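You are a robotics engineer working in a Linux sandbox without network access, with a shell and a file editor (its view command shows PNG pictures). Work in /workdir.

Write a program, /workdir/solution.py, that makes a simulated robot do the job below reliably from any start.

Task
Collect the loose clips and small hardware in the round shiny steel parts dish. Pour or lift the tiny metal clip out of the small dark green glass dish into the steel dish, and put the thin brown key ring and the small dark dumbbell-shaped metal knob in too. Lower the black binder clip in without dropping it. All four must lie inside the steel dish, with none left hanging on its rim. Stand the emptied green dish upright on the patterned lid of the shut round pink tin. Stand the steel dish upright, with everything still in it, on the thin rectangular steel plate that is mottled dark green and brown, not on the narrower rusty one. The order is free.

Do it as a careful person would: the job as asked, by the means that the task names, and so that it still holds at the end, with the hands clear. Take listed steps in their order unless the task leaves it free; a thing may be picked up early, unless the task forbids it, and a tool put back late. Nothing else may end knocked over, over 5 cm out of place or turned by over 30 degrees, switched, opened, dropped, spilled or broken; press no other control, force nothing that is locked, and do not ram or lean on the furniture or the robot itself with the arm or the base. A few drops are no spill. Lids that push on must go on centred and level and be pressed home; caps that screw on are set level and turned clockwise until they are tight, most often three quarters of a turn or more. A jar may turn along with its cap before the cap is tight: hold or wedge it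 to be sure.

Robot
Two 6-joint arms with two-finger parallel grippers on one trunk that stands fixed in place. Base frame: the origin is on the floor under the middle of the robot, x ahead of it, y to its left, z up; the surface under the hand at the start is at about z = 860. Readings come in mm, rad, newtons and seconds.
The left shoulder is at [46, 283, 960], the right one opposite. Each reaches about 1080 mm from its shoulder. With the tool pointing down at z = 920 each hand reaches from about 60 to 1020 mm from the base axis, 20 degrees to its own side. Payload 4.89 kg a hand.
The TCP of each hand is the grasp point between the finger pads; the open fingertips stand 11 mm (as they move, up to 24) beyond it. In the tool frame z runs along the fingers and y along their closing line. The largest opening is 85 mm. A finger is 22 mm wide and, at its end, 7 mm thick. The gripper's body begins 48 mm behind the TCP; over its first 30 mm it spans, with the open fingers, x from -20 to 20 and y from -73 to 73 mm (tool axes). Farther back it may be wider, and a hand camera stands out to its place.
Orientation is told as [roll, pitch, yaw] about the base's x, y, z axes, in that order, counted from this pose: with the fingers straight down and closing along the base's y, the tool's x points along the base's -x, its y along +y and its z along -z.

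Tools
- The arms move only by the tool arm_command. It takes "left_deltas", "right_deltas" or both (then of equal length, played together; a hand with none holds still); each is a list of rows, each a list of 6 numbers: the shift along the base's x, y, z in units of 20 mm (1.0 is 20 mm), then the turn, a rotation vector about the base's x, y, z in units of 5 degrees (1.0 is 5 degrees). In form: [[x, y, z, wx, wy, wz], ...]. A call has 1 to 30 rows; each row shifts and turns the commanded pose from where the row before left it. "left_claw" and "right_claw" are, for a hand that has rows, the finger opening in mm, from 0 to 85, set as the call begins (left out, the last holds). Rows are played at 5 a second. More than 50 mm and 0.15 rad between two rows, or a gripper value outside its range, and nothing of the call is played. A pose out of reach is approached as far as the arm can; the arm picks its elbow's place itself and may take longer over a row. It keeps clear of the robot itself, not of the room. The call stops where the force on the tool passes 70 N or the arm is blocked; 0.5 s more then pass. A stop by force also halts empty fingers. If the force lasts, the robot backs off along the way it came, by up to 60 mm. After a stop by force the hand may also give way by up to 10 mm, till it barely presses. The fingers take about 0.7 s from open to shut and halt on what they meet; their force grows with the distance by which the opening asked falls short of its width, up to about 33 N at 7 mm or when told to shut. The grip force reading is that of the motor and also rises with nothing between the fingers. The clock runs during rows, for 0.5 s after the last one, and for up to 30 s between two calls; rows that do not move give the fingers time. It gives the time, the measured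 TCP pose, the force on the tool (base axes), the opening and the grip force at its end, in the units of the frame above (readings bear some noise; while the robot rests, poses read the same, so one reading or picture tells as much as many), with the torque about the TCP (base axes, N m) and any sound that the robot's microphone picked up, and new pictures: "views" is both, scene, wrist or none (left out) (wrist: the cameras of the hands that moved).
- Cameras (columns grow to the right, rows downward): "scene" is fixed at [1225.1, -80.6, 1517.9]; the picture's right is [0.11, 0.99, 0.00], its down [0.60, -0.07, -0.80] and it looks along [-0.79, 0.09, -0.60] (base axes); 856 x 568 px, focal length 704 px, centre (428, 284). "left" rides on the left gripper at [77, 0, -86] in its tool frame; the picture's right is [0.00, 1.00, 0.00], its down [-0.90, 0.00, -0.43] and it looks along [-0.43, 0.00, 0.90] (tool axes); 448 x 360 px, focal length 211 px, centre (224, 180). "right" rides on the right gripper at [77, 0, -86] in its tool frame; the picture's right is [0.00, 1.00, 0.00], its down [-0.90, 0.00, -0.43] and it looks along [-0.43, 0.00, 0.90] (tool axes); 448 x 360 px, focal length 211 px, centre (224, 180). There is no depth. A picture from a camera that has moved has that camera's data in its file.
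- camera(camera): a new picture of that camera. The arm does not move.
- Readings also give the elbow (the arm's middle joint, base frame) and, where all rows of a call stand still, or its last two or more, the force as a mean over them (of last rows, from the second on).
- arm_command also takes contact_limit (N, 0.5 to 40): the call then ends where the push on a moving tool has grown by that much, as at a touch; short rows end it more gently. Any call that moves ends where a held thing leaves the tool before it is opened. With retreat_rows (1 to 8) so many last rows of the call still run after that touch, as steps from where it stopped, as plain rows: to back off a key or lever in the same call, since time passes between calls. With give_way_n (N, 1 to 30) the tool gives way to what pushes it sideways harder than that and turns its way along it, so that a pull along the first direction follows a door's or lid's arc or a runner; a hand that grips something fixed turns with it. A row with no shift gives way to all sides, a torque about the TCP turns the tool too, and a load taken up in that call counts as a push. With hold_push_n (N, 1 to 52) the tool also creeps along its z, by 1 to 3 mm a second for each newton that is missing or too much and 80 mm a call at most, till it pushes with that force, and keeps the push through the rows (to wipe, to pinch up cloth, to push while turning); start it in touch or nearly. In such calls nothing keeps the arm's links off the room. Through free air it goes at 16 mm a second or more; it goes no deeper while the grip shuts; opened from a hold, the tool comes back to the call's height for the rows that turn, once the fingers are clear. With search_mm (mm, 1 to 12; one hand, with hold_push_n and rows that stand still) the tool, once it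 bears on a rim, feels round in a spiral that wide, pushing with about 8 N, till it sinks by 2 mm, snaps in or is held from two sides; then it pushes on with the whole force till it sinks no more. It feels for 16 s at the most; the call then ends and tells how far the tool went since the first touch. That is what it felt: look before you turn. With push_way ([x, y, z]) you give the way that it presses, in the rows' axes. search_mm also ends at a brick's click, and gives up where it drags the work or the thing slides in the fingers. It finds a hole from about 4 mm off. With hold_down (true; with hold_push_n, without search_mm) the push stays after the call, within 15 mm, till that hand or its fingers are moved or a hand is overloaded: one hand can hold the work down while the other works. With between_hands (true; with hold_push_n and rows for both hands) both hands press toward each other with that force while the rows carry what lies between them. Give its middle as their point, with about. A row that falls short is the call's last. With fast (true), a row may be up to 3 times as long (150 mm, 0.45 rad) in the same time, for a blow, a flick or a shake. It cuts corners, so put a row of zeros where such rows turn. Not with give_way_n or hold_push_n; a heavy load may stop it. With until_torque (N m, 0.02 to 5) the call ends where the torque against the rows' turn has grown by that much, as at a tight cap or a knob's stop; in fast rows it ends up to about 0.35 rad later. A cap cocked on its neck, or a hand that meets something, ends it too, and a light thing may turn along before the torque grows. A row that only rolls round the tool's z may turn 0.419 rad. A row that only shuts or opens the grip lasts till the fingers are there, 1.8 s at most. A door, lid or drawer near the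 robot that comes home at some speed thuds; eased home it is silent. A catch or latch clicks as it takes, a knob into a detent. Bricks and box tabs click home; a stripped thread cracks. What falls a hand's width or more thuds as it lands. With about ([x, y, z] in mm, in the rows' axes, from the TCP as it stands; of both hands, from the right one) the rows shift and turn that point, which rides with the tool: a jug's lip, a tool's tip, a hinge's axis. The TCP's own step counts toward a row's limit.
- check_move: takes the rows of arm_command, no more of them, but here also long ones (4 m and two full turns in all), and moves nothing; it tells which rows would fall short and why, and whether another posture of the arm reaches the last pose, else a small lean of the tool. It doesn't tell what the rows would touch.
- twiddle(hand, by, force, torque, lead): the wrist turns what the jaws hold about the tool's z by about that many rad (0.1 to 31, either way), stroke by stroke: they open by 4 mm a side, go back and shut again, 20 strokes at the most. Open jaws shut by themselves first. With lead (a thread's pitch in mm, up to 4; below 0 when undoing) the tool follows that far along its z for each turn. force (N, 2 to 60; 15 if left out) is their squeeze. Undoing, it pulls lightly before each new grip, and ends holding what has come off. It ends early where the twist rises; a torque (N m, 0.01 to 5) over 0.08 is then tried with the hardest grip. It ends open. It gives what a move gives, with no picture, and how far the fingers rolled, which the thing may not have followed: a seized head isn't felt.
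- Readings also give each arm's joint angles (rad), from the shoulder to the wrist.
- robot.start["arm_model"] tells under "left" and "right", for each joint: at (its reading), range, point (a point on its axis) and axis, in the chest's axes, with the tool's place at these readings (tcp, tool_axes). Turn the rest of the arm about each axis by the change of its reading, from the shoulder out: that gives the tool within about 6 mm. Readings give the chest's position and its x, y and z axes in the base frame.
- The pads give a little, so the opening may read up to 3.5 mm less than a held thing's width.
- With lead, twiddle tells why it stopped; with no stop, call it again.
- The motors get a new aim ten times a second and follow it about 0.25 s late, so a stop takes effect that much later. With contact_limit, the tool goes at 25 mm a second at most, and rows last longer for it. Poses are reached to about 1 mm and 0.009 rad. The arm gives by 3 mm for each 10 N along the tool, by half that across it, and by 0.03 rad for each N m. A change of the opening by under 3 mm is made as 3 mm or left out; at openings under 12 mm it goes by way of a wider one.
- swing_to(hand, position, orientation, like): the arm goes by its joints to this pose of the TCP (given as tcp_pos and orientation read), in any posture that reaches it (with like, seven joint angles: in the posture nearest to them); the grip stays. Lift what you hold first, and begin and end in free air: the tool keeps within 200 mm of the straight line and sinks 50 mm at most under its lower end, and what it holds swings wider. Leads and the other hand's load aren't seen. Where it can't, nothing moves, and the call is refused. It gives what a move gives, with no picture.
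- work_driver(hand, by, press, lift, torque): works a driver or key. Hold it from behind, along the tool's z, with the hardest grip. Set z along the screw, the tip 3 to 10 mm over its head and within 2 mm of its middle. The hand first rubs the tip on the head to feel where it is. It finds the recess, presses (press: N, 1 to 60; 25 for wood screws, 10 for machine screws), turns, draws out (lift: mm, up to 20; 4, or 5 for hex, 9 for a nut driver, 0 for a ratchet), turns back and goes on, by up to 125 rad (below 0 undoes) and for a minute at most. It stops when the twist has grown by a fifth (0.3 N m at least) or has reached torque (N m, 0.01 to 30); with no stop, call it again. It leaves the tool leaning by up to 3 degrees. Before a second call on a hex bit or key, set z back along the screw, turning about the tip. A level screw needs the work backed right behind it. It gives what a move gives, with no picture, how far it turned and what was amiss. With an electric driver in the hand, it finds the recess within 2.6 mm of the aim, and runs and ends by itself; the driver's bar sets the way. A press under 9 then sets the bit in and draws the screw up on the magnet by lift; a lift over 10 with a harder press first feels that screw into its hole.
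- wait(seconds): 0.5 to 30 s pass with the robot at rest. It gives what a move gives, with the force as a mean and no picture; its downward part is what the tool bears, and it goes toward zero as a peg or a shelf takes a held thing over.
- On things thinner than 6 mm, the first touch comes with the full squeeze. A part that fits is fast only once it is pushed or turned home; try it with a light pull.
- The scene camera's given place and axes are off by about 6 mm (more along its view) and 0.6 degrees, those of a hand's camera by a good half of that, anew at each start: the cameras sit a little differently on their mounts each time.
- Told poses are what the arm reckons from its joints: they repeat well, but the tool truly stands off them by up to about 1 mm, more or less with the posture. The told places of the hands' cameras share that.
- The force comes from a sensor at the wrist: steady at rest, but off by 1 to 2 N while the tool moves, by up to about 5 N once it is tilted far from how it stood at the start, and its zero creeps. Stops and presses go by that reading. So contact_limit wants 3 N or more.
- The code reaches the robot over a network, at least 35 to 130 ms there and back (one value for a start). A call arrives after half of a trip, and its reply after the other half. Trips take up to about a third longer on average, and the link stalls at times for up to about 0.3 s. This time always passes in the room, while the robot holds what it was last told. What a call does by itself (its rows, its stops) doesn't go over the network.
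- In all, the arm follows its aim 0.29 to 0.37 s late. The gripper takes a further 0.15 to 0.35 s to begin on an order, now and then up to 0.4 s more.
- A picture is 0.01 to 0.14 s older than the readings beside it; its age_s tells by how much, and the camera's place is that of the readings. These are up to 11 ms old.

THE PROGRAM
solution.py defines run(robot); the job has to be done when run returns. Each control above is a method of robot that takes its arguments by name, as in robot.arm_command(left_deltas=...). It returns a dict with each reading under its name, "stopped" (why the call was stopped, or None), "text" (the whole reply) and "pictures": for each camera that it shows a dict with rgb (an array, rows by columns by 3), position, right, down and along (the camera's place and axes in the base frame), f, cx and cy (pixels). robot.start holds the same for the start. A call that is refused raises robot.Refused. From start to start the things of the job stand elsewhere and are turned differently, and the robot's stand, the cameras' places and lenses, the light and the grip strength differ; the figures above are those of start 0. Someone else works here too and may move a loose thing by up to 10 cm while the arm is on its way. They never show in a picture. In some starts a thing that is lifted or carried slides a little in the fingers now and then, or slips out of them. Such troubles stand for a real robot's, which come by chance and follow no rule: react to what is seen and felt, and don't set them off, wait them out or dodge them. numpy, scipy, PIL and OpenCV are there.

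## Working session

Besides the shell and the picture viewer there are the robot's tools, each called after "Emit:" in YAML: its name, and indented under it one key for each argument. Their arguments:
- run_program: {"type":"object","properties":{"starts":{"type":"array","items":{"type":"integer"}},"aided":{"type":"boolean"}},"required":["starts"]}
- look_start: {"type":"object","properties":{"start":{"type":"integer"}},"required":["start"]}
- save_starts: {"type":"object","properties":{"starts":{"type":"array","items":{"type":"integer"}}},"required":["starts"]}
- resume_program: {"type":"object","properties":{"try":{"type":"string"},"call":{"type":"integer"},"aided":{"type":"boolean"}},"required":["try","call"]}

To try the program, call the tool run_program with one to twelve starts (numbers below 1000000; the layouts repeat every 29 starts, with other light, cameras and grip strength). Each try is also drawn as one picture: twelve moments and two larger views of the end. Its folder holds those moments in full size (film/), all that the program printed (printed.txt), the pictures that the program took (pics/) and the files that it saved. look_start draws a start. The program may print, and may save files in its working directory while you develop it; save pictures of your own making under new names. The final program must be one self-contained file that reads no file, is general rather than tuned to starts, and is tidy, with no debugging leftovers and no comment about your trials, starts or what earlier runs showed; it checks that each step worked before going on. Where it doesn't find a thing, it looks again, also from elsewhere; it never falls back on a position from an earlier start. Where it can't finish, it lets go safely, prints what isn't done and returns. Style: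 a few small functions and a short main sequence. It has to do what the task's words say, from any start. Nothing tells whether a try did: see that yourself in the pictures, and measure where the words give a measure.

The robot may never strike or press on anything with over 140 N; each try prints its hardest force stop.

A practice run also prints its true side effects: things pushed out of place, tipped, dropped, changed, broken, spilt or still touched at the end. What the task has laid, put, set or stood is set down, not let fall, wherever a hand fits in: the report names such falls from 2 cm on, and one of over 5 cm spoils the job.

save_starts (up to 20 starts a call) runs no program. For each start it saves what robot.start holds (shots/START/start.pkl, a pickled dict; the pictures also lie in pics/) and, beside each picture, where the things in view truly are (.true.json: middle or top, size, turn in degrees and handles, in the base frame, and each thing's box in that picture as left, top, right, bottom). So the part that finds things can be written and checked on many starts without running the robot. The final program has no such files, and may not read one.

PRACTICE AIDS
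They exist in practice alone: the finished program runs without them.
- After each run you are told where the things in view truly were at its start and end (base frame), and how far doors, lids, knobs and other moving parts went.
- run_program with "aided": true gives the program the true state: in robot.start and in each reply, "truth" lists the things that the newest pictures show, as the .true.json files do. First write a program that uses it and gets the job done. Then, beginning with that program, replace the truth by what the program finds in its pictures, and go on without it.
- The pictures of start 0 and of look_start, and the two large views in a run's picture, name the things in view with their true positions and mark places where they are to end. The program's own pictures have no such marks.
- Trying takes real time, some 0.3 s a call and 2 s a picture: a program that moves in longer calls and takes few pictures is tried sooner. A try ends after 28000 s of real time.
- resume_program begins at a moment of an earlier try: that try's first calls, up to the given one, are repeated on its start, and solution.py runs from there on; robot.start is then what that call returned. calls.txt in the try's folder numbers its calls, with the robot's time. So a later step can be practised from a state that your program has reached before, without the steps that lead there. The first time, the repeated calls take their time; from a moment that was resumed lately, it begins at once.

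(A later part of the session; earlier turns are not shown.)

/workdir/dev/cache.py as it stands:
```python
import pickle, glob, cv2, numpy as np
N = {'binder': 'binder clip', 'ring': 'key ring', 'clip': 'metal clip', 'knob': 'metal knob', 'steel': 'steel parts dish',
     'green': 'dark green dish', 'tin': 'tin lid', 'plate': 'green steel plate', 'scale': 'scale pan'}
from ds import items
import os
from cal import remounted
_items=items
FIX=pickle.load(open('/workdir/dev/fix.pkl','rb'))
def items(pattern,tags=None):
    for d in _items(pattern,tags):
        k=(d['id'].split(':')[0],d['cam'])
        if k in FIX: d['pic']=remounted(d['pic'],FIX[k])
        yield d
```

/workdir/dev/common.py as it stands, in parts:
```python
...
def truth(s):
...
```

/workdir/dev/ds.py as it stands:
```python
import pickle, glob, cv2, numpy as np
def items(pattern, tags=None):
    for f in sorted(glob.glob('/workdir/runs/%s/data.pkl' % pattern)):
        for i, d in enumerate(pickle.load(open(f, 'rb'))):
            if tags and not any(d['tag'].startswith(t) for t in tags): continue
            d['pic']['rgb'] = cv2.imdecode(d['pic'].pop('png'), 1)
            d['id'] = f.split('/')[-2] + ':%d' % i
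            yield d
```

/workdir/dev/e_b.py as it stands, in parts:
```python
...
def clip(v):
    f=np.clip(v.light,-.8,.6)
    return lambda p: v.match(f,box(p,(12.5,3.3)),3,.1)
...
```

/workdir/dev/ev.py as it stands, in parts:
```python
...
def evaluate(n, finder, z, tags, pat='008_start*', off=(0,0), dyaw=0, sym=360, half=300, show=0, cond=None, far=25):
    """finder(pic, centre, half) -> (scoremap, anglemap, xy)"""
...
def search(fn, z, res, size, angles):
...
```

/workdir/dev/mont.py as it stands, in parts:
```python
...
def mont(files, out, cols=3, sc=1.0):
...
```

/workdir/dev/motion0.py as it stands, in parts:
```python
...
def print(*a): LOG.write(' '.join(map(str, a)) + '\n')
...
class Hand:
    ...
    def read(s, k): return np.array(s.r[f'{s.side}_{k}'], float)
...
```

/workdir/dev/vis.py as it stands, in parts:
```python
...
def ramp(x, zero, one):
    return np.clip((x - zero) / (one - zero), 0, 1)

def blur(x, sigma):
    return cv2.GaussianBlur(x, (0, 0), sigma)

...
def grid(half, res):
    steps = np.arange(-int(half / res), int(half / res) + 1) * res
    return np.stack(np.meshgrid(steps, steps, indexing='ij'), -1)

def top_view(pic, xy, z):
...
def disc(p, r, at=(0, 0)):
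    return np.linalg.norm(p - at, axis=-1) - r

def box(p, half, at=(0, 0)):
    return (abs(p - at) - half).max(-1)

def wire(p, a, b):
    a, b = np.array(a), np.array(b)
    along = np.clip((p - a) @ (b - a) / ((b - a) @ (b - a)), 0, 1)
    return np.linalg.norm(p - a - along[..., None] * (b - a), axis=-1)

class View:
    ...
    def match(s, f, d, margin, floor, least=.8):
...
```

```bash
cd /workdir/dev && cat > e_c.py <<'E'
from ev import *
def parts(p):
    loop=abs(disc(p,12.9,(-13.6,-.6)))-1.1
    eye=abs(disc(p,5.5,(-4.1,7.2)))-1.8
    shank=wire(p,(-1,3.7),(24.7,-2.5))-2
    d=disc(p,4.3,(24.7,-2.5))
    return loop,eye,shank,d
def spots(f,v,mm):
    n=int(round(mm/v.res))|1
    return cv2.morphologyEx(f,cv2.MORPH_TOPHAT,cv2.getStructuringElement(cv2.MORPH_ELLIPSE,(n,n)))
def woody(v): return ramp(blur(np.float32((abs(blur(v.green,2))<.1)&(blur(v.red,2)>-.13)),15),.3,.8)
def ringA(v):
    f=spots(blur(v.yellow+.5*v.green,.6),v,12); w=woody(v)
    return lambda p: v.match(f.clip(0,.25),np.minimum.reduce(parts(p)),5,.015)*w
def ringB(v):
    f=spots(blur(v.yellow+.5*v.green,.6),v,12)+.3*(spots(v.light,v,12)-.3).clip(0); w=woody(v)
    return lambda p: v.match(f.clip(0,.25),np.minimum.reduce(parts(p)),5,.015)*w
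def ringC(v):
    f=spots(blur(v.yellow+.5*v.green,.6),v,12)+.3*(spots(v.light,v,12)-.3).clip(0); w=woody(v); f=f.clip(0,.25)
    def sc(p):
        loop,eye,shank,d=parts(p)
        a=v.match(f,np.minimum(loop,eye),4,.015); b=v.match(f,np.minimum(shank,d),4,.015)
        return np.minimum(a,b)*w
    return sc
def ringD(v):
    f=spots(blur(v.yellow+.5*v.green,.6),v,12)+.3*(spots(v.light,v,12)-.3).clip(0); w=woody(v); f=f.clip(0,.25)
    def sc(p):
        d=np.minimum.reduce(parts(p))
        return v.match(f,np.where(d<1,d,np.maximum(1,wire(p,(-14,0),(24,-2))-16)),6,.015)*w
    return sc
for k in sys.argv[1:]:
    print(k); evaluate('ring',search(globals()[k],863,1.5,47,range(0,360,8)),863,['survey','over ring','close ring'],show=3,far=35,half=270)
E
(python e_c.py ringA ringC > o1.txt & python e_c.py ringB ringD > o2.txt; wait; cat o1.txt o2.txt)
```

```text
ringA
(not in view)  n= 42 true min 0.00 med 0.00 | false max 0.42 med 0.39 | margin min 0.00 | err med 0.0 max 0.0 | ang med 0 max 0
survey         n= 12 true min 0.44 med 0.56 | false max 0.42 med 0.37 | margin min 0.04 | err med 1.3 max 2.3 | ang med 2 max 4
over ring      n= 13 true min 0.56 med 0.63 | false max 0.42 med 0.39 | margin min 0.16 | err med 1.1 max 1.9 | ang med 2 max 4
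close ring     n=  7 true min 0.28 med 0.62 | false max 0.45 med 0.37 | margin min -0.08 | err med 1.2 max 2.1 | ang med 2 max 4
  0.94 s/pic
    008_start41:16 close ring true 0.28 false 0.37 [ 346.02 -207.22] [0.52 1.78] -4
    008_start48:16 close ring true 0.44 false 0.45 [ 278.16 -166.62] [ 1.16 -0.12] 1
    008_start42:6 survey true 0.44 false 0.40 [279.23 -78.42] [-0.77  0.08] 2
    008_start45:6 survey true 0.00 false 0.42 [ 355.25 -124.77] [ 494. -441.] 0
    008_start37:5 survey true 0.00 false 0.41 [326.97 -18.14] [ 430. -250.] 0
    008_start41:4 survey true 0.00 false 0.41 [656.76 -38.05] [ 254. -212.] 0
ringC
(not in view)  n= 42 true min 0.00 med 0.00 | false max 0.33 med 0.28 | margin min 0.00 | err med 0.0 max 0.0 | ang med 0 max 0
survey         n= 12 true min 0.39 med 0.48 | false max 0.29 med 0.28 | margin min 0.11 | err med 0.9 max 2.1 | ang med 2 max 4
over ring      n= 13 true min 0.51 med 0.55 | false max 0.33 med 0.28 | margin min 0.24 | err med 1.1 max 1.9 | ang med 2 max 4
close ring     n=  7 true min 0.24 med 0.56 | false max 0.29 med 0.26 | margin min -0.01 | err med 1.3 max 17.4 | ang med 2 max 167
  1.72 s/pic
    008_start41:16 close ring true 0.24 false 0.26 [ 347.52 -303.22] [0.52 1.78] 4
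    008_start48:16 close ring true 0.29 false 0.29 [ 278.16 -166.62] [-13.84 -10.62] -167
    008_start41:19 close ring true 0.37 false 0.26 [ 299.7  -131.45] [1.2  0.55] 4
    008_start48:4 survey true 0.00 false 0.33 [711.01 -87.55] [ 427. -204.] 0
    008_start46:3 survey true 0.00 false 0.32 [645.75 419.82] [ 360. -211.] 0
    008_start47:5 survey true 0.00 false 0.32 [432.02 -23.44] [ 460. -233.] 0
ringB
(not in view)  n= 42 true min 0.00 med 0.00 | false max 0.43 med 0.39 | margin min 0.00 | err med 0.0 max 0.0 | ang med 0 max 0
survey         n= 12 true min 0.46 med 0.57 | false max 0.41 med 0.38 | margin min 0.06 | err med 1.1 max 2.1 | ang med 2 max 4
over ring      n= 13 true min 0.58 med 0.64 | false max 0.41 med 0.40 | margin min 0.17 | err med 1.1 max 1.9 | ang med 2 max 4
close ring     n=  7 true min 0.31 med 0.62 | false max 0.44 med 0.37 | margin min -0.06 | err med 1.0 max 2.1 | ang med 2 max 4
  0.97 s/pic
    008_start41:16 close ring true 0.31 false 0.37 [ 346.02 -207.22] [0.52 0.28] -4
    008_start48:16 close ring true 0.43 false 0.44 [ 278.16 -166.62] [ 1.16 -0.12] 1
    008_start42:6 survey true 0.46 false 0.40 [279.23 -79.92] [-0.77  1.58] 2
    008_start39:3 survey true 0.00 false 0.43 [636.17 370.4 ] [ 542. -219.] 0
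    008_start47:3 survey true 0.00 false 0.43 [589.84 445.58] [ 460. -233.] 0
    008_start46:3 survey true 0.00 false 0.42 [645.75 455.82] [ 360. -211.] 0
ringD
(not in view)  n= 42 true min 0.00 med 0.00 | false max 0.53 med 0.45 | margin min 0.00 | err med 0.0 max 0.0 | ang med 0 max 0
survey         n= 12 true min 0.52 med 0.64 | false max 0.56 med 0.44 | margin min 0.05 | err med 0.8 max 2.1 | ang med 2 max 4
over ring      n= 13 true min 0.64 med 0.70 | false max 0.50 med 0.43 | margin min 0.15 | err med 1.1 max 1.9 | ang med 2 max 5
close ring     n=  7 true min 0.36 med 0.69 | false max 0.44 med 0.39 | margin min -0.07 | err med 1.0 max 2.1 | ang med 2 max 4
  0.90 s/pic
    008_start41:16 close ring true 0.36 false 0.43 [ 346.02 -204.22] [0.52 0.28] -4
    008_start42:6 survey true 0.55 false 0.50 [279.23 -79.92] [-0.77  0.08] 2
    008_start45:4 survey true 0.63 false 0.56 [ 717.6  -105.34] [0.1  1.16] 0
    008_start36:4 survey true 0.00 false 0.53 [658.32 -81.68] [ 337. -364.] 0
    008_start44:3 survey true 0.00 false 0.52 [716.3 278.6] [ 469. -243.] 0
    008_start43:5 survey true 0.00 false 0.52 [327.56 -26.69] [553. -96.] 0
```

```bash
cd /workdir/dev && cat > e_d.py <<'E'
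from ev import *
def spots(f,v,mm):
    n=int(round(mm/v.res))|1
    return cv2.morphologyEx(f,cv2.MORPH_TOPHAT,cv2.getStructuringElement(cv2.MORPH_ELLIPSE,(n,n)))
def kshape(p): return np.minimum.reduce([np.maximum(disc(p,11,(7.5,0)),p[...,0]-15.5),box(p,(15,6.5)),box(p,(4.3,10.7),(-12.2,0))])
def knobA(v):
    f=np.clip(blur(v.green,.7),0,.2)*ramp(v.red,-.28,-.18)*ramp(blur(v.light,2),.3,0)
    def sc(p):
        d=kshape(p); a,b=p[...,0]/16,p[...,1]/11
        return np.min([v.match(f,np.where(z,d,99),5,.03) for z in (a>abs(b),-a>abs(b),b>abs(a),-b>abs(a))],0)
    return sc
def knobB(v):
    f=np.clip(blur(v.green,.7),0,.2)*ramp(v.red,-.28,-.18)
    dark=ramp(blur(v.light,3),.1,-.2)
    return lambda p: v.match(f,kshape(p),9,.03)*dark
def knobC(v):
    f=np.clip(blur(v.green,.7),0,.2)*ramp(v.red,-.28,-.18)
    g=-np.clip(v.light,-.6,0)
    return lambda p: np.minimum(v.match(f,kshape(p),8,.03),v.match(g,kshape(p),8,.1)+.25)
def wires(p):
    q=np.dstack([abs(p[...,0]),p[...,1]])
    loop=np.where(p[...,1]>8,abs(disc(p,12,(0,14))),99)
    return np.minimum.reduce([wire(q,(8,-22),(5,-5)),wire(q,(5,-5),(10,8)),loop])
def binderA(v):
    w=spots(v.light,v,6); f=-np.clip(v.light-w,-1.2,.1); w=w.clip(0,.6)
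    return lambda p: (v.match(f,box(p,(25,13.5),(0,-10.5)),6,.1).clip(0)*v.match(w,wires(p)-2,7,.05).clip(0))**.5
def binderB(v):
    w=spots(v.light,v,6); f=-np.clip(v.light-w,-1.2,.1); w=blur(w.clip(0,.6),1.5)
    return lambda p: (v.match(f,box(p,(25,13.5),(0,-10.5)),6,.1).clip(0)*v.match(w,box(p,(11,24),(0,2)),12,.03).clip(0))**.5
def binderC(v):
    w=spots(v.light,v,6); f=-np.clip(v.light-w,-1.2,.1); w=blur(w.clip(0,.6),1)
    return lambda p: (v.match(f,box(p,(25,13.5),(0,-10.5)),6,.1).clip(0)*v.match(w,wires(p)-3,14,.04).clip(0))**.5
for k in sys.argv[1:]:
    print(k)
    if k[0]=='k': evaluate('knob',search(globals()[k],871,1.5,30,range(0,360,20)),871,['survey','over knob','close knob','over binder'],sym=180,show=3,half=270)
    else: evaluate('binder',search(globals()[k],874,1.5,48,range(0,360,10)),874,['survey','over binder','close binder'],show=3,far=35,half=270)
E
(python e_d.py knobA knobB knobC binderC > o1.txt & python e_d.py binderA binderB > o2.txt; wait; cat o1.txt o2.txt)
```

```text
knobA
survey         n=  2 true min 0.60 med 0.63 | false max 0.44 med 0.43 | margin min 0.16 | err med 2.8 max 3.0 | ang med 10 max 10
(not in view)  n= 58 true min 0.00 med 0.00 | false max 0.58 med 0.44 | margin min 0.00 | err med 0.0 max 0.0 | ang med 0 max 0
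over knob      n= 12 true min 0.65 med 0.70 | false max 0.46 med 0.42 | margin min 0.19 | err med 1.1 max 2.3 | ang med 10 max 10
close knob     n= 12 true min 0.40 med 0.44 | false max 0.41 med 0.36 | margin min 0.01 | err med 3.5 max 10.9 | ang med 30 max 90
  1.16 s/pic
    008_start41:28 close knob true 0.42 false 0.41 [544.25 267.11] [-1.75 -2.89] 10
    008_start47:25 close knob true 0.40 false 0.37 [773.95 196.4 ] [ 0.95 10.9 ] -90
    008_start44:25 close knob true 0.41 false 0.38 [583.3  277.26] [-0.7   2.76] -50
    008_start38:5 survey true 0.00 false 0.58 [373.78  90.44] [716. 101.] 0
    008_start44:11 over binder true 0.00 false 0.57 [ 791.8  -229.11] [716. 201.] 0
    008_start47:5 survey true 0.00 false 0.54 [313.52  -0.94] [716. 151.] 0
knobB
survey         n=  2 true min 0.72 med 0.73 | false max 0.53 med 0.52 | margin min 0.19 | err med 2.4 max 2.7 | ang med 10 max 10
(not in view)  n= 58 true min 0.00 med 0.00 | false max 0.68 med 0.53 | margin min 0.00 | err med 0.0 max 0.0 | ang med 0 max 0
over knob      n= 12 true min 0.75 med 0.78 | false max 0.52 med 0.51 | margin min 0.23 | err med 1.1 max 2.3 | ang med 10 max 10
close knob     n= 12 true min 0.72 med 0.76 | false max 0.48 med 0.44 | margin min 0.27 | err med 1.3 max 2.5 | ang med 10 max 10
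  0.29 s/pic
    008_start41:3 survey true 0.72 false 0.53 [602.66 372.82] [-1.84  0.82] -10
    008_start36:3 survey true 0.73 false 0.51 [637.09  46.69] [ 2.59 -0.81] 10
    008_start39:24 over knob true 0.75 false 0.52 [740.97  -5.93] [ 0.47 -0.43] 10
    008_start38:5 survey true 0.00 false 0.68 [373.78  91.94] [716. 101.] 0
    008_start47:5 survey true 0.00 false 0.64 [355.52  17.06] [716. 151.] 0
    008_start46:5 survey true 0.00 false 0.63 [457.34  41.14] [766. 151.] 0
knobC
survey         n=  2 true min 0.64 med 0.68 | false max 0.50 med 0.50 | margin min 0.14 | err med 2.2 max 2.3 | ang med 10 max 10
(not in view)  n= 58 true min 0.00 med 0.00 | false max 0.67 med 0.52 | margin min 0.00 | err med 0.0 max 0.0 | ang med 0 max 0
over knob      n= 12 true min 0.70 med 0.72 | false max 0.51 med 0.49 | margin min 0.19 | err med 1.2 max 2.6 | ang med 10 max 10
close knob     n= 12 true min 0.58 med 0.63 | false max 0.52 med 0.48 | margin min 0.09 | err med 3.3 max 4.0 | ang med 10 max 10
  0.57 s/pic
    008_start48:25 close knob true 0.59 false 0.50 [773.07 186.14] [-1.43  2.64] 10
    008_start38:25 close knob true 0.62 false 0.52 [771.65 186.18] [-2.85  2.68] 10
    008_start36:25 close knob true 0.58 false 0.48 [722.57 235.98] [-1.93  2.48] 10
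    008_start38:5 survey true 0.00 false 0.67 [370.78  90.44] [716. 101.] 0
    008_start47:5 survey true 0.00 false 0.60 [358.52  17.06] [716. 151.] 0
    008_start46:5 survey true 0.00 false 0.60 [455.84  41.14] [766. 151.] 0
binderC
(not in view)  n= 41 true min 0.00 med 0.00 | false max 0.44 med 0.33 | margin min 0.00 | err med 0.0 max 0.0 | ang med 0 max 0
survey         n= 11 true min 0.42 med 0.52 | false max 0.43 med 0.40 | margin min 0.01 | err med 5.0 max 11.8 | ang med 3 max 173
over binder    n= 12 true min 0.47 med 0.69 | false max 0.42 med 0.40 | margin min 0.05 | err med 1.0 max 5.9 | ang med 3 max 7
close binder   n=  8 true min 0.46 med 0.51 | false max 0.42 med 0.30 | margin min 0.05 | err med 4.8 max 7.8 | ang med 3 max 177
  1.60 s/pic
    008_start46:4 survey true 0.42 false 0.41 [ 688.3  -450.26] [11.8   0.24] -29
    008_start41:12 close binder true 0.46 false 0.41 [ 578.76 -412.21] [2.76 2.79] -174
    008_start44:11 over binder true 0.47 false 0.41 [742.3  -80.61] [5.8  0.89] -3
    008_start46:12 close binder true 0.00 false 0.44 [ 677.76 -510.01] [ 570. -404.] 0
    008_start44:4 survey true 0.00 false 0.42 [ 642.61 -450.34] [ 723. -233.] 0
    008_start48:5 survey true 0.00 false 0.42 [412.85  57.82] [ 644. -354.] 0
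binderA
(not in view)  n= 41 true min 0.00 med 0.00 | false max 0.37 med 0.29 | margin min 0.00 | err med 0.0 max 0.0 | ang med 0 max 0
survey         n= 11 true min 0.37 med 0.45 | false max 0.37 med 0.34 | margin min 0.03 | err med 5.0 max 8.4 | ang med 7 max 173
over binder    n= 12 true min 0.36 med 0.58 | false max 0.39 med 0.35 | margin min -0.01 | err med 1.6 max 4.4 | ang med 3 max 7
close binder   n=  8 true min 0.32 med 0.38 | false max 0.34 med 0.26 | margin min -0.00 | err med 5.0 max 6.7 | ang med 8 max 173
  1.42 s/pic
    008_start44:11 over binder true 0.36 false 0.36 [721.3  -95.61] [4.3  0.89] -3
    008_start41:12 close binder true 0.32 false 0.33 [ 575.76 -412.21] [5.76 2.79] -154
    008_start44:12 close binder true 0.33 false 0.33 [ 719.56 -100.77] [5.56 3.23] -173
    008_start44:3 survey true 0.00 false 0.37 [708.8 266.6] [ 723. -233.] 0
    008_start46:12 close binder true 0.00 false 0.36 [ 676.26 -510.01] [ 570. -404.] 0
    008_start47:6 survey true 0.00 false 0.34 [424.62 -87.97] [ 630. -172.] 0
binderB
(not in view)  n= 41 true min 0.00 med 0.00 | false max 0.50 med 0.38 | margin min 0.00 | err med 0.0 max 0.0 | ang med 0 max 0
survey         n= 11 true min 0.48 med 0.57 | false max 0.49 med 0.43 | margin min 0.04 | err med 5.0 max 12.3 | ang med 3 max 7
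over binder    n= 12 true min 0.50 med 0.62 | false max 0.50 med 0.44 | margin min 0.01 | err med 1.1 max 19.2 | ang med 3 max 177
close binder   n=  8 true min 0.53 med 0.58 | false max 0.49 med 0.35 | margin min 0.09 | err med 8.6 max 13.7 | ang med 3 max 177
  1.36 s/pic
    008_start44:11 over binder true 0.51 false 0.50 [739.3  -80.61] [-12.2   -3.61] -3
    008_start42:11 over binder true 0.50 false 0.48 [ 733.71 -124.41] [-10.79  -4.41] 7
    008_start41:4 survey true 0.48 false 0.44 [ 590.76 -402.55] [-9.24 -4.05] 6
    008_start44:4 survey true 0.00 false 0.50 [ 642.61 -450.34] [ 723. -233.] 0
    008_start46:12 close binder true 0.00 false 0.47 [ 682.26 -531.01] [ 570. -404.] 0
    008_start44:3 survey true 0.00 false 0.47 [705.8 190.1] [ 723. -233.] 0
```

```bash
cd /workdir/dev && python - <<'E'
s=open('e_d.py').read()
s=s.replace("for k in sys.argv[1:]:","""def mk(lo,hi,wb,wm,body_margin=6,cw=0,pw=.5):
    def fn(v):
        w=spots(v.light,v,6); low=v.light-w; f=np.clip(-low-cw*blur(v.red,1),lo,hi); w=blur(w.clip(0,.6),wb)
        return lambda p: v.match(f,box(p,(25,13.5),(0,-10.5)),body_margin,.06).clip(0)**(1-pw)*v.match(w,wires(p)-2.5,wm,.04).clip(0)**pw
    return fn
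bD=mk(0,.6,1,14); bE=mk(0,.6,1,14,10); bF=mk(.1,.75,1,20,10,1); bG=mk(.1,.75,1.5,20,14,1)
for k in sys.argv[1:]:""").replace("1.5,48,range","1.5,52,range").replace("['survey','over binder','close binder']","['survey','over binder']")
open('e_d.py','w').write(s)
E
(python e_d.py bD bE > o1.txt & python e_d.py bF bG > o2.txt; wait; cat o1.txt o2.txt)
```

```text
bD
(not in view)  n= 37 true min 0.00 med 0.00 | false max 0.41 med 0.33 | margin min 0.00 | err med 0.0 max 0.0 | ang med 0 max 0
survey         n= 11 true min 0.38 med 0.51 | false max 0.44 med 0.41 | margin min -0.05 | err med 3.3 max 7.9 | ang med 4 max 17
over binder    n= 12 true min 0.53 med 0.63 | false max 0.45 med 0.41 | margin min 0.13 | err med 1.7 max 3.8 | ang med 3 max 7
  1.64 s/pic
    008_start46:4 survey true 0.38 false 0.43 [ 688.3  -450.26] [ 2.8  -2.76] -9
    008_start38:4 survey true 0.45 false 0.37 [ 643.25 -479.22] [2.25 6.78] 2
    008_start39:4 survey true 0.44 false 0.34 [ 692.24 -478.71] [-3.26  6.79] 2
    008_start44:4 survey true 0.00 false 0.41 [ 638.11 -402.34] [ 723. -233.] 0
    008_start48:3 survey true 0.00 false 0.39 [717.73  96.72] [ 644. -354.] 0
    008_start36:3 survey true 0.00 false 0.39 [671.59 151.69] [ 589. -397.] 0
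bE
(not in view)  n= 37 true min 0.00 med 0.00 | false max 0.43 med 0.36 | margin min 0.00 | err med 0.0 max 0.0 | ang med 0 max 0
survey         n= 11 true min 0.41 med 0.55 | false max 0.45 med 0.40 | margin min -0.03 | err med 3.3 max 7.9 | ang med 6 max 19
over binder    n= 12 true min 0.58 med 0.67 | false max 0.49 med 0.40 | margin min 0.14 | err med 1.7 max 3.8 | ang med 3 max 7
  1.64 s/pic
    008_start46:4 survey true 0.41 false 0.44 [ 688.3  -450.26] [ 2.8  -2.76] -19
    008_start38:4 survey true 0.49 false 0.38 [ 643.25 -479.22] [2.25 6.78] 2
    008_start42:4 survey true 0.55 false 0.45 [ 638.46 -449.72] [-2.54 -1.22] -3
    008_start36:3 survey true 0.00 false 0.43 [668.59 142.69] [ 589. -397.] 0
    008_start44:4 survey true 0.00 false 0.42 [ 638.11 -400.84] [ 723. -233.] 0
    008_start44:3 survey true 0.00 false 0.40 [713.3 190.1] [ 723. -233.] 0
bF
(not in view)  n= 37 true min 0.00 med 0.00 | false max 0.48 med 0.37 | margin min 0.00 | err med 0.0 max 0.0 | ang med 0 max 0
survey         n= 11 true min 0.49 med 0.58 | false max 0.49 med 0.44 | margin min 0.01 | err med 3.5 max 7.1 | ang med 6 max 17
over binder    n= 12 true min 0.64 med 0.68 | false max 0.52 med 0.43 | margin min 0.13 | err med 1.3 max 3.8 | ang med 3 max 7
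  1.63 s/pic
    008_start46:4 survey true 0.49 false 0.48 [ 688.3  -450.26] [1.3  3.24] 11
    008_start42:4 survey true 0.58 false 0.49 [ 638.46 -449.72] [-2.54 -1.22] -3
    008_start38:4 survey true 0.51 false 0.41 [ 643.25 -477.72] [2.25 6.78] 2
    008_start44:4 survey true 0.00 false 0.48 [ 638.11 -402.34] [ 723. -233.] 0
    008_start47:3 survey true 0.00 false 0.46 [670.84 319.58] [ 630. -172.] 0
    008_start48:5 survey true 0.00 false 0.44 [412.85  59.32] [ 644. -354.] 0
bG
(not in view)  n= 37 true min 0.00 med 0.00 | false max 0.51 med 0.38 | margin min 0.00 | err med 0.0 max 0.0 | ang med 0 max 0
survey         n= 11 true min 0.53 med 0.63 | false max 0.52 med 0.45 | margin min 0.04 | err med 4.2 max 7.1 | ang med 6 max 17
over binder    n= 12 true min 0.68 med 0.71 | false max 0.56 med 0.45 | margin min 0.13 | err med 1.5 max 3.8 | ang med 3 max 7
  1.64 s/pic
    008_start46:4 survey true 0.53 false 0.49 [ 688.3  -450.26] [1.3  3.24] 11
    008_start42:4 survey true 0.62 false 0.52 [ 638.46 -449.72] [-4.04 -2.72] 7
    008_start38:4 survey true 0.55 false 0.42 [ 643.25 -477.72] [2.25 6.78] 2
    008_start44:4 survey true 0.00 false 0.51 [ 638.11 -402.34] [ 723. -233.] 0
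    008_start47:3 survey true 0.00 false 0.48 [670.84 319.58] [ 630. -172.] 0
    008_start48:5 survey true 0.00 false 0.46 [412.85  59.32] [ 644. -354.] 0
```

```bash
cd /workdir/dev && python - <<'E'
from common import *
import numpy as np
for n,t in truth(0).items(): print(n,t['centre'],t.get('size'),t.get('yaw'),t.get('foot_top_z'))
print()
for s in range(29):
    T=truth(s); o=np.array(T['dark green dish']['centre'][:2])-(550,200)
    print(s,o,[ (k[:5],(np.array(T[k]['centre'][:2])-o).astype(int).tolist(),int(T[k]['yaw'])) for k in ('steel parts dish','key ring','green steel plate','binder clip') if k in T])
E
python t4.py scale "survey,over knob,over binder,over plate" 975 130 '008_start4*' 1
```

```text
binder clip [682.0, -239.0, 871.0] [50.0, 52.0, 19.0] 73.0 [862.0, 880.0]
steel parts dish [340.0, -30.0, 881.0] [150.0, 146.0, 42.0] -106.0 [860.0, 902.0]
metal clip [550.0, 200.0, 868.0] [14.0, 25.0, 6.0] 90.0 [865.0, 871.0]
key ring [511.0, -279.0, 864.0] [57.0, 29.0, 9.0] -36.0 [860.0, 869.0]
metal knob [716.0, 151.0, 871.0] [33.0, 23.0, 22.0] 90.0 [860.0, 882.0]
dark green dish [550.0, 200.0, 866.0] [88.0, 86.0, 12.0] 90.0 [860.0, 872.0]
tin lid [682.0, 323.0, 876.0] [110.0, 110.0, 7.0] 90.0 [872.0, 879.0]
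green steel plate [654.0, -263.0, 861.0] [171.0, 89.0, 2.0] 62.0 [860.0, 862.0]
clip jaw [547.0, 197.0, 872.0] None None None
clip handle [693.0, -243.0, 873.0] None None None
scale pan [695.0, 25.0, 972.0] None None None
hinge leaf0 [650.0, -452.0, 862.0] [24.0, 38.0, 5.0] 98.0 [860.0, 864.0]
round tin [682.0, 323.0, 869.0] [106.0, 104.0, 17.0] 90.0 [860.0, 877.0]
long bolt [711.0, -87.0, 868.0] [111.0, 19.0, 17.0] 90.0 [860.0, 877.0]
round steel block [692.0, 101.0, 877.0] [58.0, 58.0, 34.0] 90.0 [860.0, 894.0]
hinge leaf1 [638.0, -488.0, 862.0] [24.0, 38.0, 5.0] 76.0 [860.0, 864.0]

0 [0. 0.] [('steel', [340, -30], -106), ('key r', [511, -279], -36), ('green', [654, -263], 62), ('binde', [682, -239], 73)]
1 [0. 0.] [('steel', [454, -31], -30), ('key r', [426, -291], 146), ('green', [579, -333], -79), ('binde', [573, -369], -68)]
2 [-50. -50.] [('steel', [408, 24], 51), ('key r', [490, -210], 124), ('green', [529, -359], -16), ('binde', [558, -381], -5)]
3 [50. 50.] [('steel', [349, 89], -127), ('key r', [323, -181], 3), ('green', [663, -373], 6), ('binde', [698, -383], 17)]
4 [0. 0.] [('steel', [372, 43], -124), ('key r', [431, -107], -180), ('green', [482, -311], 75), ('binde', [504, -281], 86)]
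5 [-50.  50.] [('steel', [339, 86], 164), ('key r', [528, 39], 111), ('green', [537, -332], 120), ('binde', [531, -296], 131)]
6 [50.  0.] [('steel', [506, -35], -93), ('key r', [450, -336], -170), ('green', [556, -220], 173), ('binde', [523, -203], -175)]
7 [-50.   0.] [('steel', [359, 39], -176), ('key r', [387, -364], 16), ('green', [606, -381], -5), ('binde', [639, -397], 7)]
8 [50. 50.] [('steel', [367, -28], -5), ('key r', [380, -300], -173), ('green', [606, -243], -4), ('binde', [639, -259], 7)]
9 [  0. -50.] [('steel', [393, 79], 86), ('key r', [506, 43], -74), ('green', [528, -373], 136), ('binde', [512, -340], 148)]
10 [ 50. -50.] [('steel', [459, -32], -159), ('key r', [492, -169], 22), ('green', [635, -356], -173), ('binde', [599, -347], -162)]
11 [0. 0.] [('steel', [447, 8], -94), ('key r', [527, -211], -163), ('green', [708, -328], 85), ('binde', [724, -295], 96)]
12 [-50.  50.] [('steel', [438, -84], 125), ('key r', [304, -262], 76), ('green', [566, -374], 92), ('binde', [578, -339], 104)]
13 [0. 0.] [('steel', [471, -26], 173), ('key r', [421, -356], -122), ('green', [641, -170], 92), ('binde', [653, -135], 103)]
14 [50. 50.] [('steel', [456, 62], -178), ('key r', [503, -146], 152), ('green', [473, -276], -88), ('binde', [461, -311], -77)]
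15 [ 0. 50.] [('steel', [377, 35], -4), ('key r', [469, -293], -119), ('green', [711, -318], 91), ('binde', [723, -283], 103)]
16 [  0. -50.] [('steel', [353, -5], 49), ('key r', [494, -391], 24), ('green', [584, -200], -60), ('binde', [590, -236], -49)]
17 [50.  0.] [('steel', [427, -13], 78), ('key r', [310, -211], 116), ('green', [509, -369], -52), ('binde', [520, -404], -41)]
18 [0. 0.] [('steel', [358, -43], 35), ('key r', [460, -233], -170), ('green', [609, -202], 75), ('binde', [630, -172], 87)]
19 [  0. -50.] [('steel', [423, 32], 101), ('key r', [427, -154], -161), ('green', [651, -268], -80), ('binde', [644, -304], -68)]
20 [50.  0.] [('steel', [442, -10], 161), ('key r', [360, -167], 119), ('green', [551, -239], -41), ('binde', [568, -272], -30)]
21 [-50.   0.] [('steel', [351, 136], -157), ('key r', [453, -161], 142), ('green', [619, -307], -145), ('binde', [583, -316], -134)]
22 [50.  0.] [('steel', [492, -89], -18), ('key r', [468, -230], 52), ('green', [654, -276], -169), ('binde', [618, -270], -158)]
23 [0. 0.] [('steel', [346, 153], 113), ('key r', [376, -205], 172), ('green', [605, -333], 12), ('binde', [641, -339], 24)]
24 [0. 0.] [('steel', [388, 55], 83), ('key r', [454, -174], -67), ('green', [547, -315], 91), ('binde', [560, -281], 102)]
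25 [0. 0.] [('steel', [375, 110], 25), ('key r', [500, -334], 171), ('green', [537, -189], -86), ('binde', [526, -224], -75)]
26 [-50.  50.] [('steel', [381, 78], 34), ('key r', [428, -147], -106), ('green', [593, -226], 37), ('binde', [628, -216], 48)]
27 [0. 0.] [('steel', [378, 4], 113), ('key r', [301, -162], 43), ('green', [586, -327], -107), ('binde', [564, -356], -95)]
28 [  0. -50.] [('steel', [343, 176], -175), ('key r', [518, -350], -167), ('green', [665, -367], 8), ('binde', [701, -375], 19)]
9
```

View /workdir/dev/a.png

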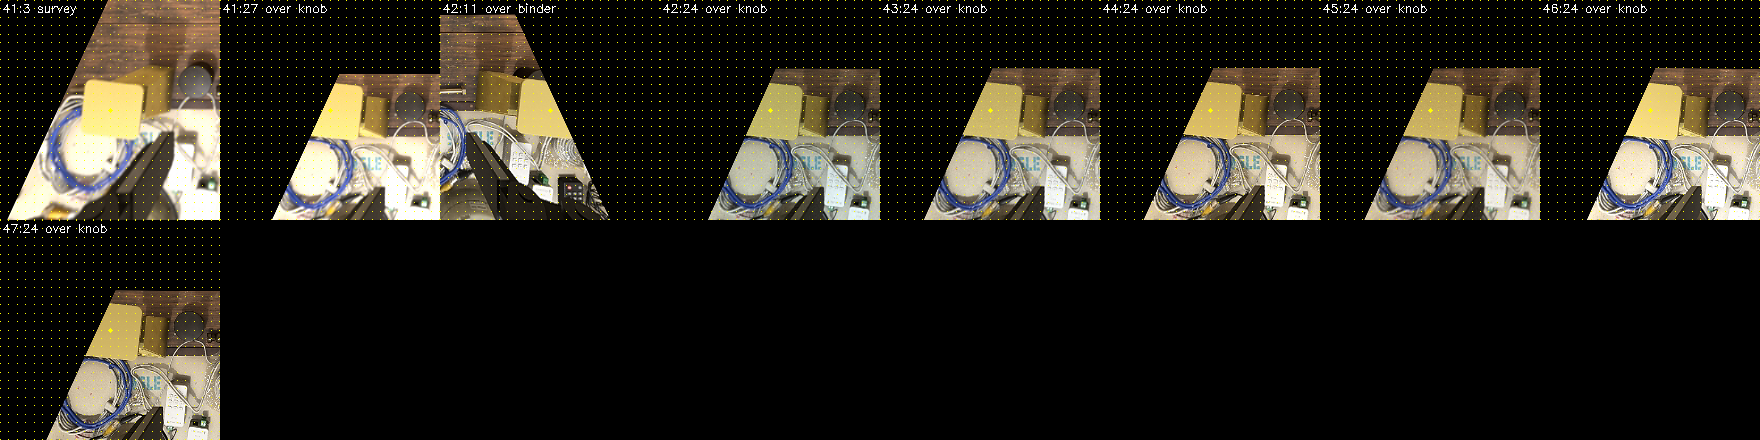

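```bash
cd /workdir/dev && cat > t7.py <<'E'
from cache import *; from vis import *; from mont import mont
ims=[]
for d in items('008_start*',['over steel']):
    if int(d['id'].split(':')[1]) not in (28,31,37,40): continue
    t=d['truth'][N['steel']]
    xy=grid(62,.56)+t['centre'][:2]
    F,seen=top_view(d['pic'],xy,882)
    im=np.clip(np.hstack([F[...,0]*110-30,F[...,1]*600+100,F[...,2]*450+60,(F[...,2]-F[...,1])*600-20])+128,0,255).astype(np.uint8)
    ims.append(cv2.cvtColor(im,cv2.COLOR_GRAY2BGR))
mont(ims[::2][:10],'a.png',2,1)
E
python t7.py
```

```text
(no output)
```

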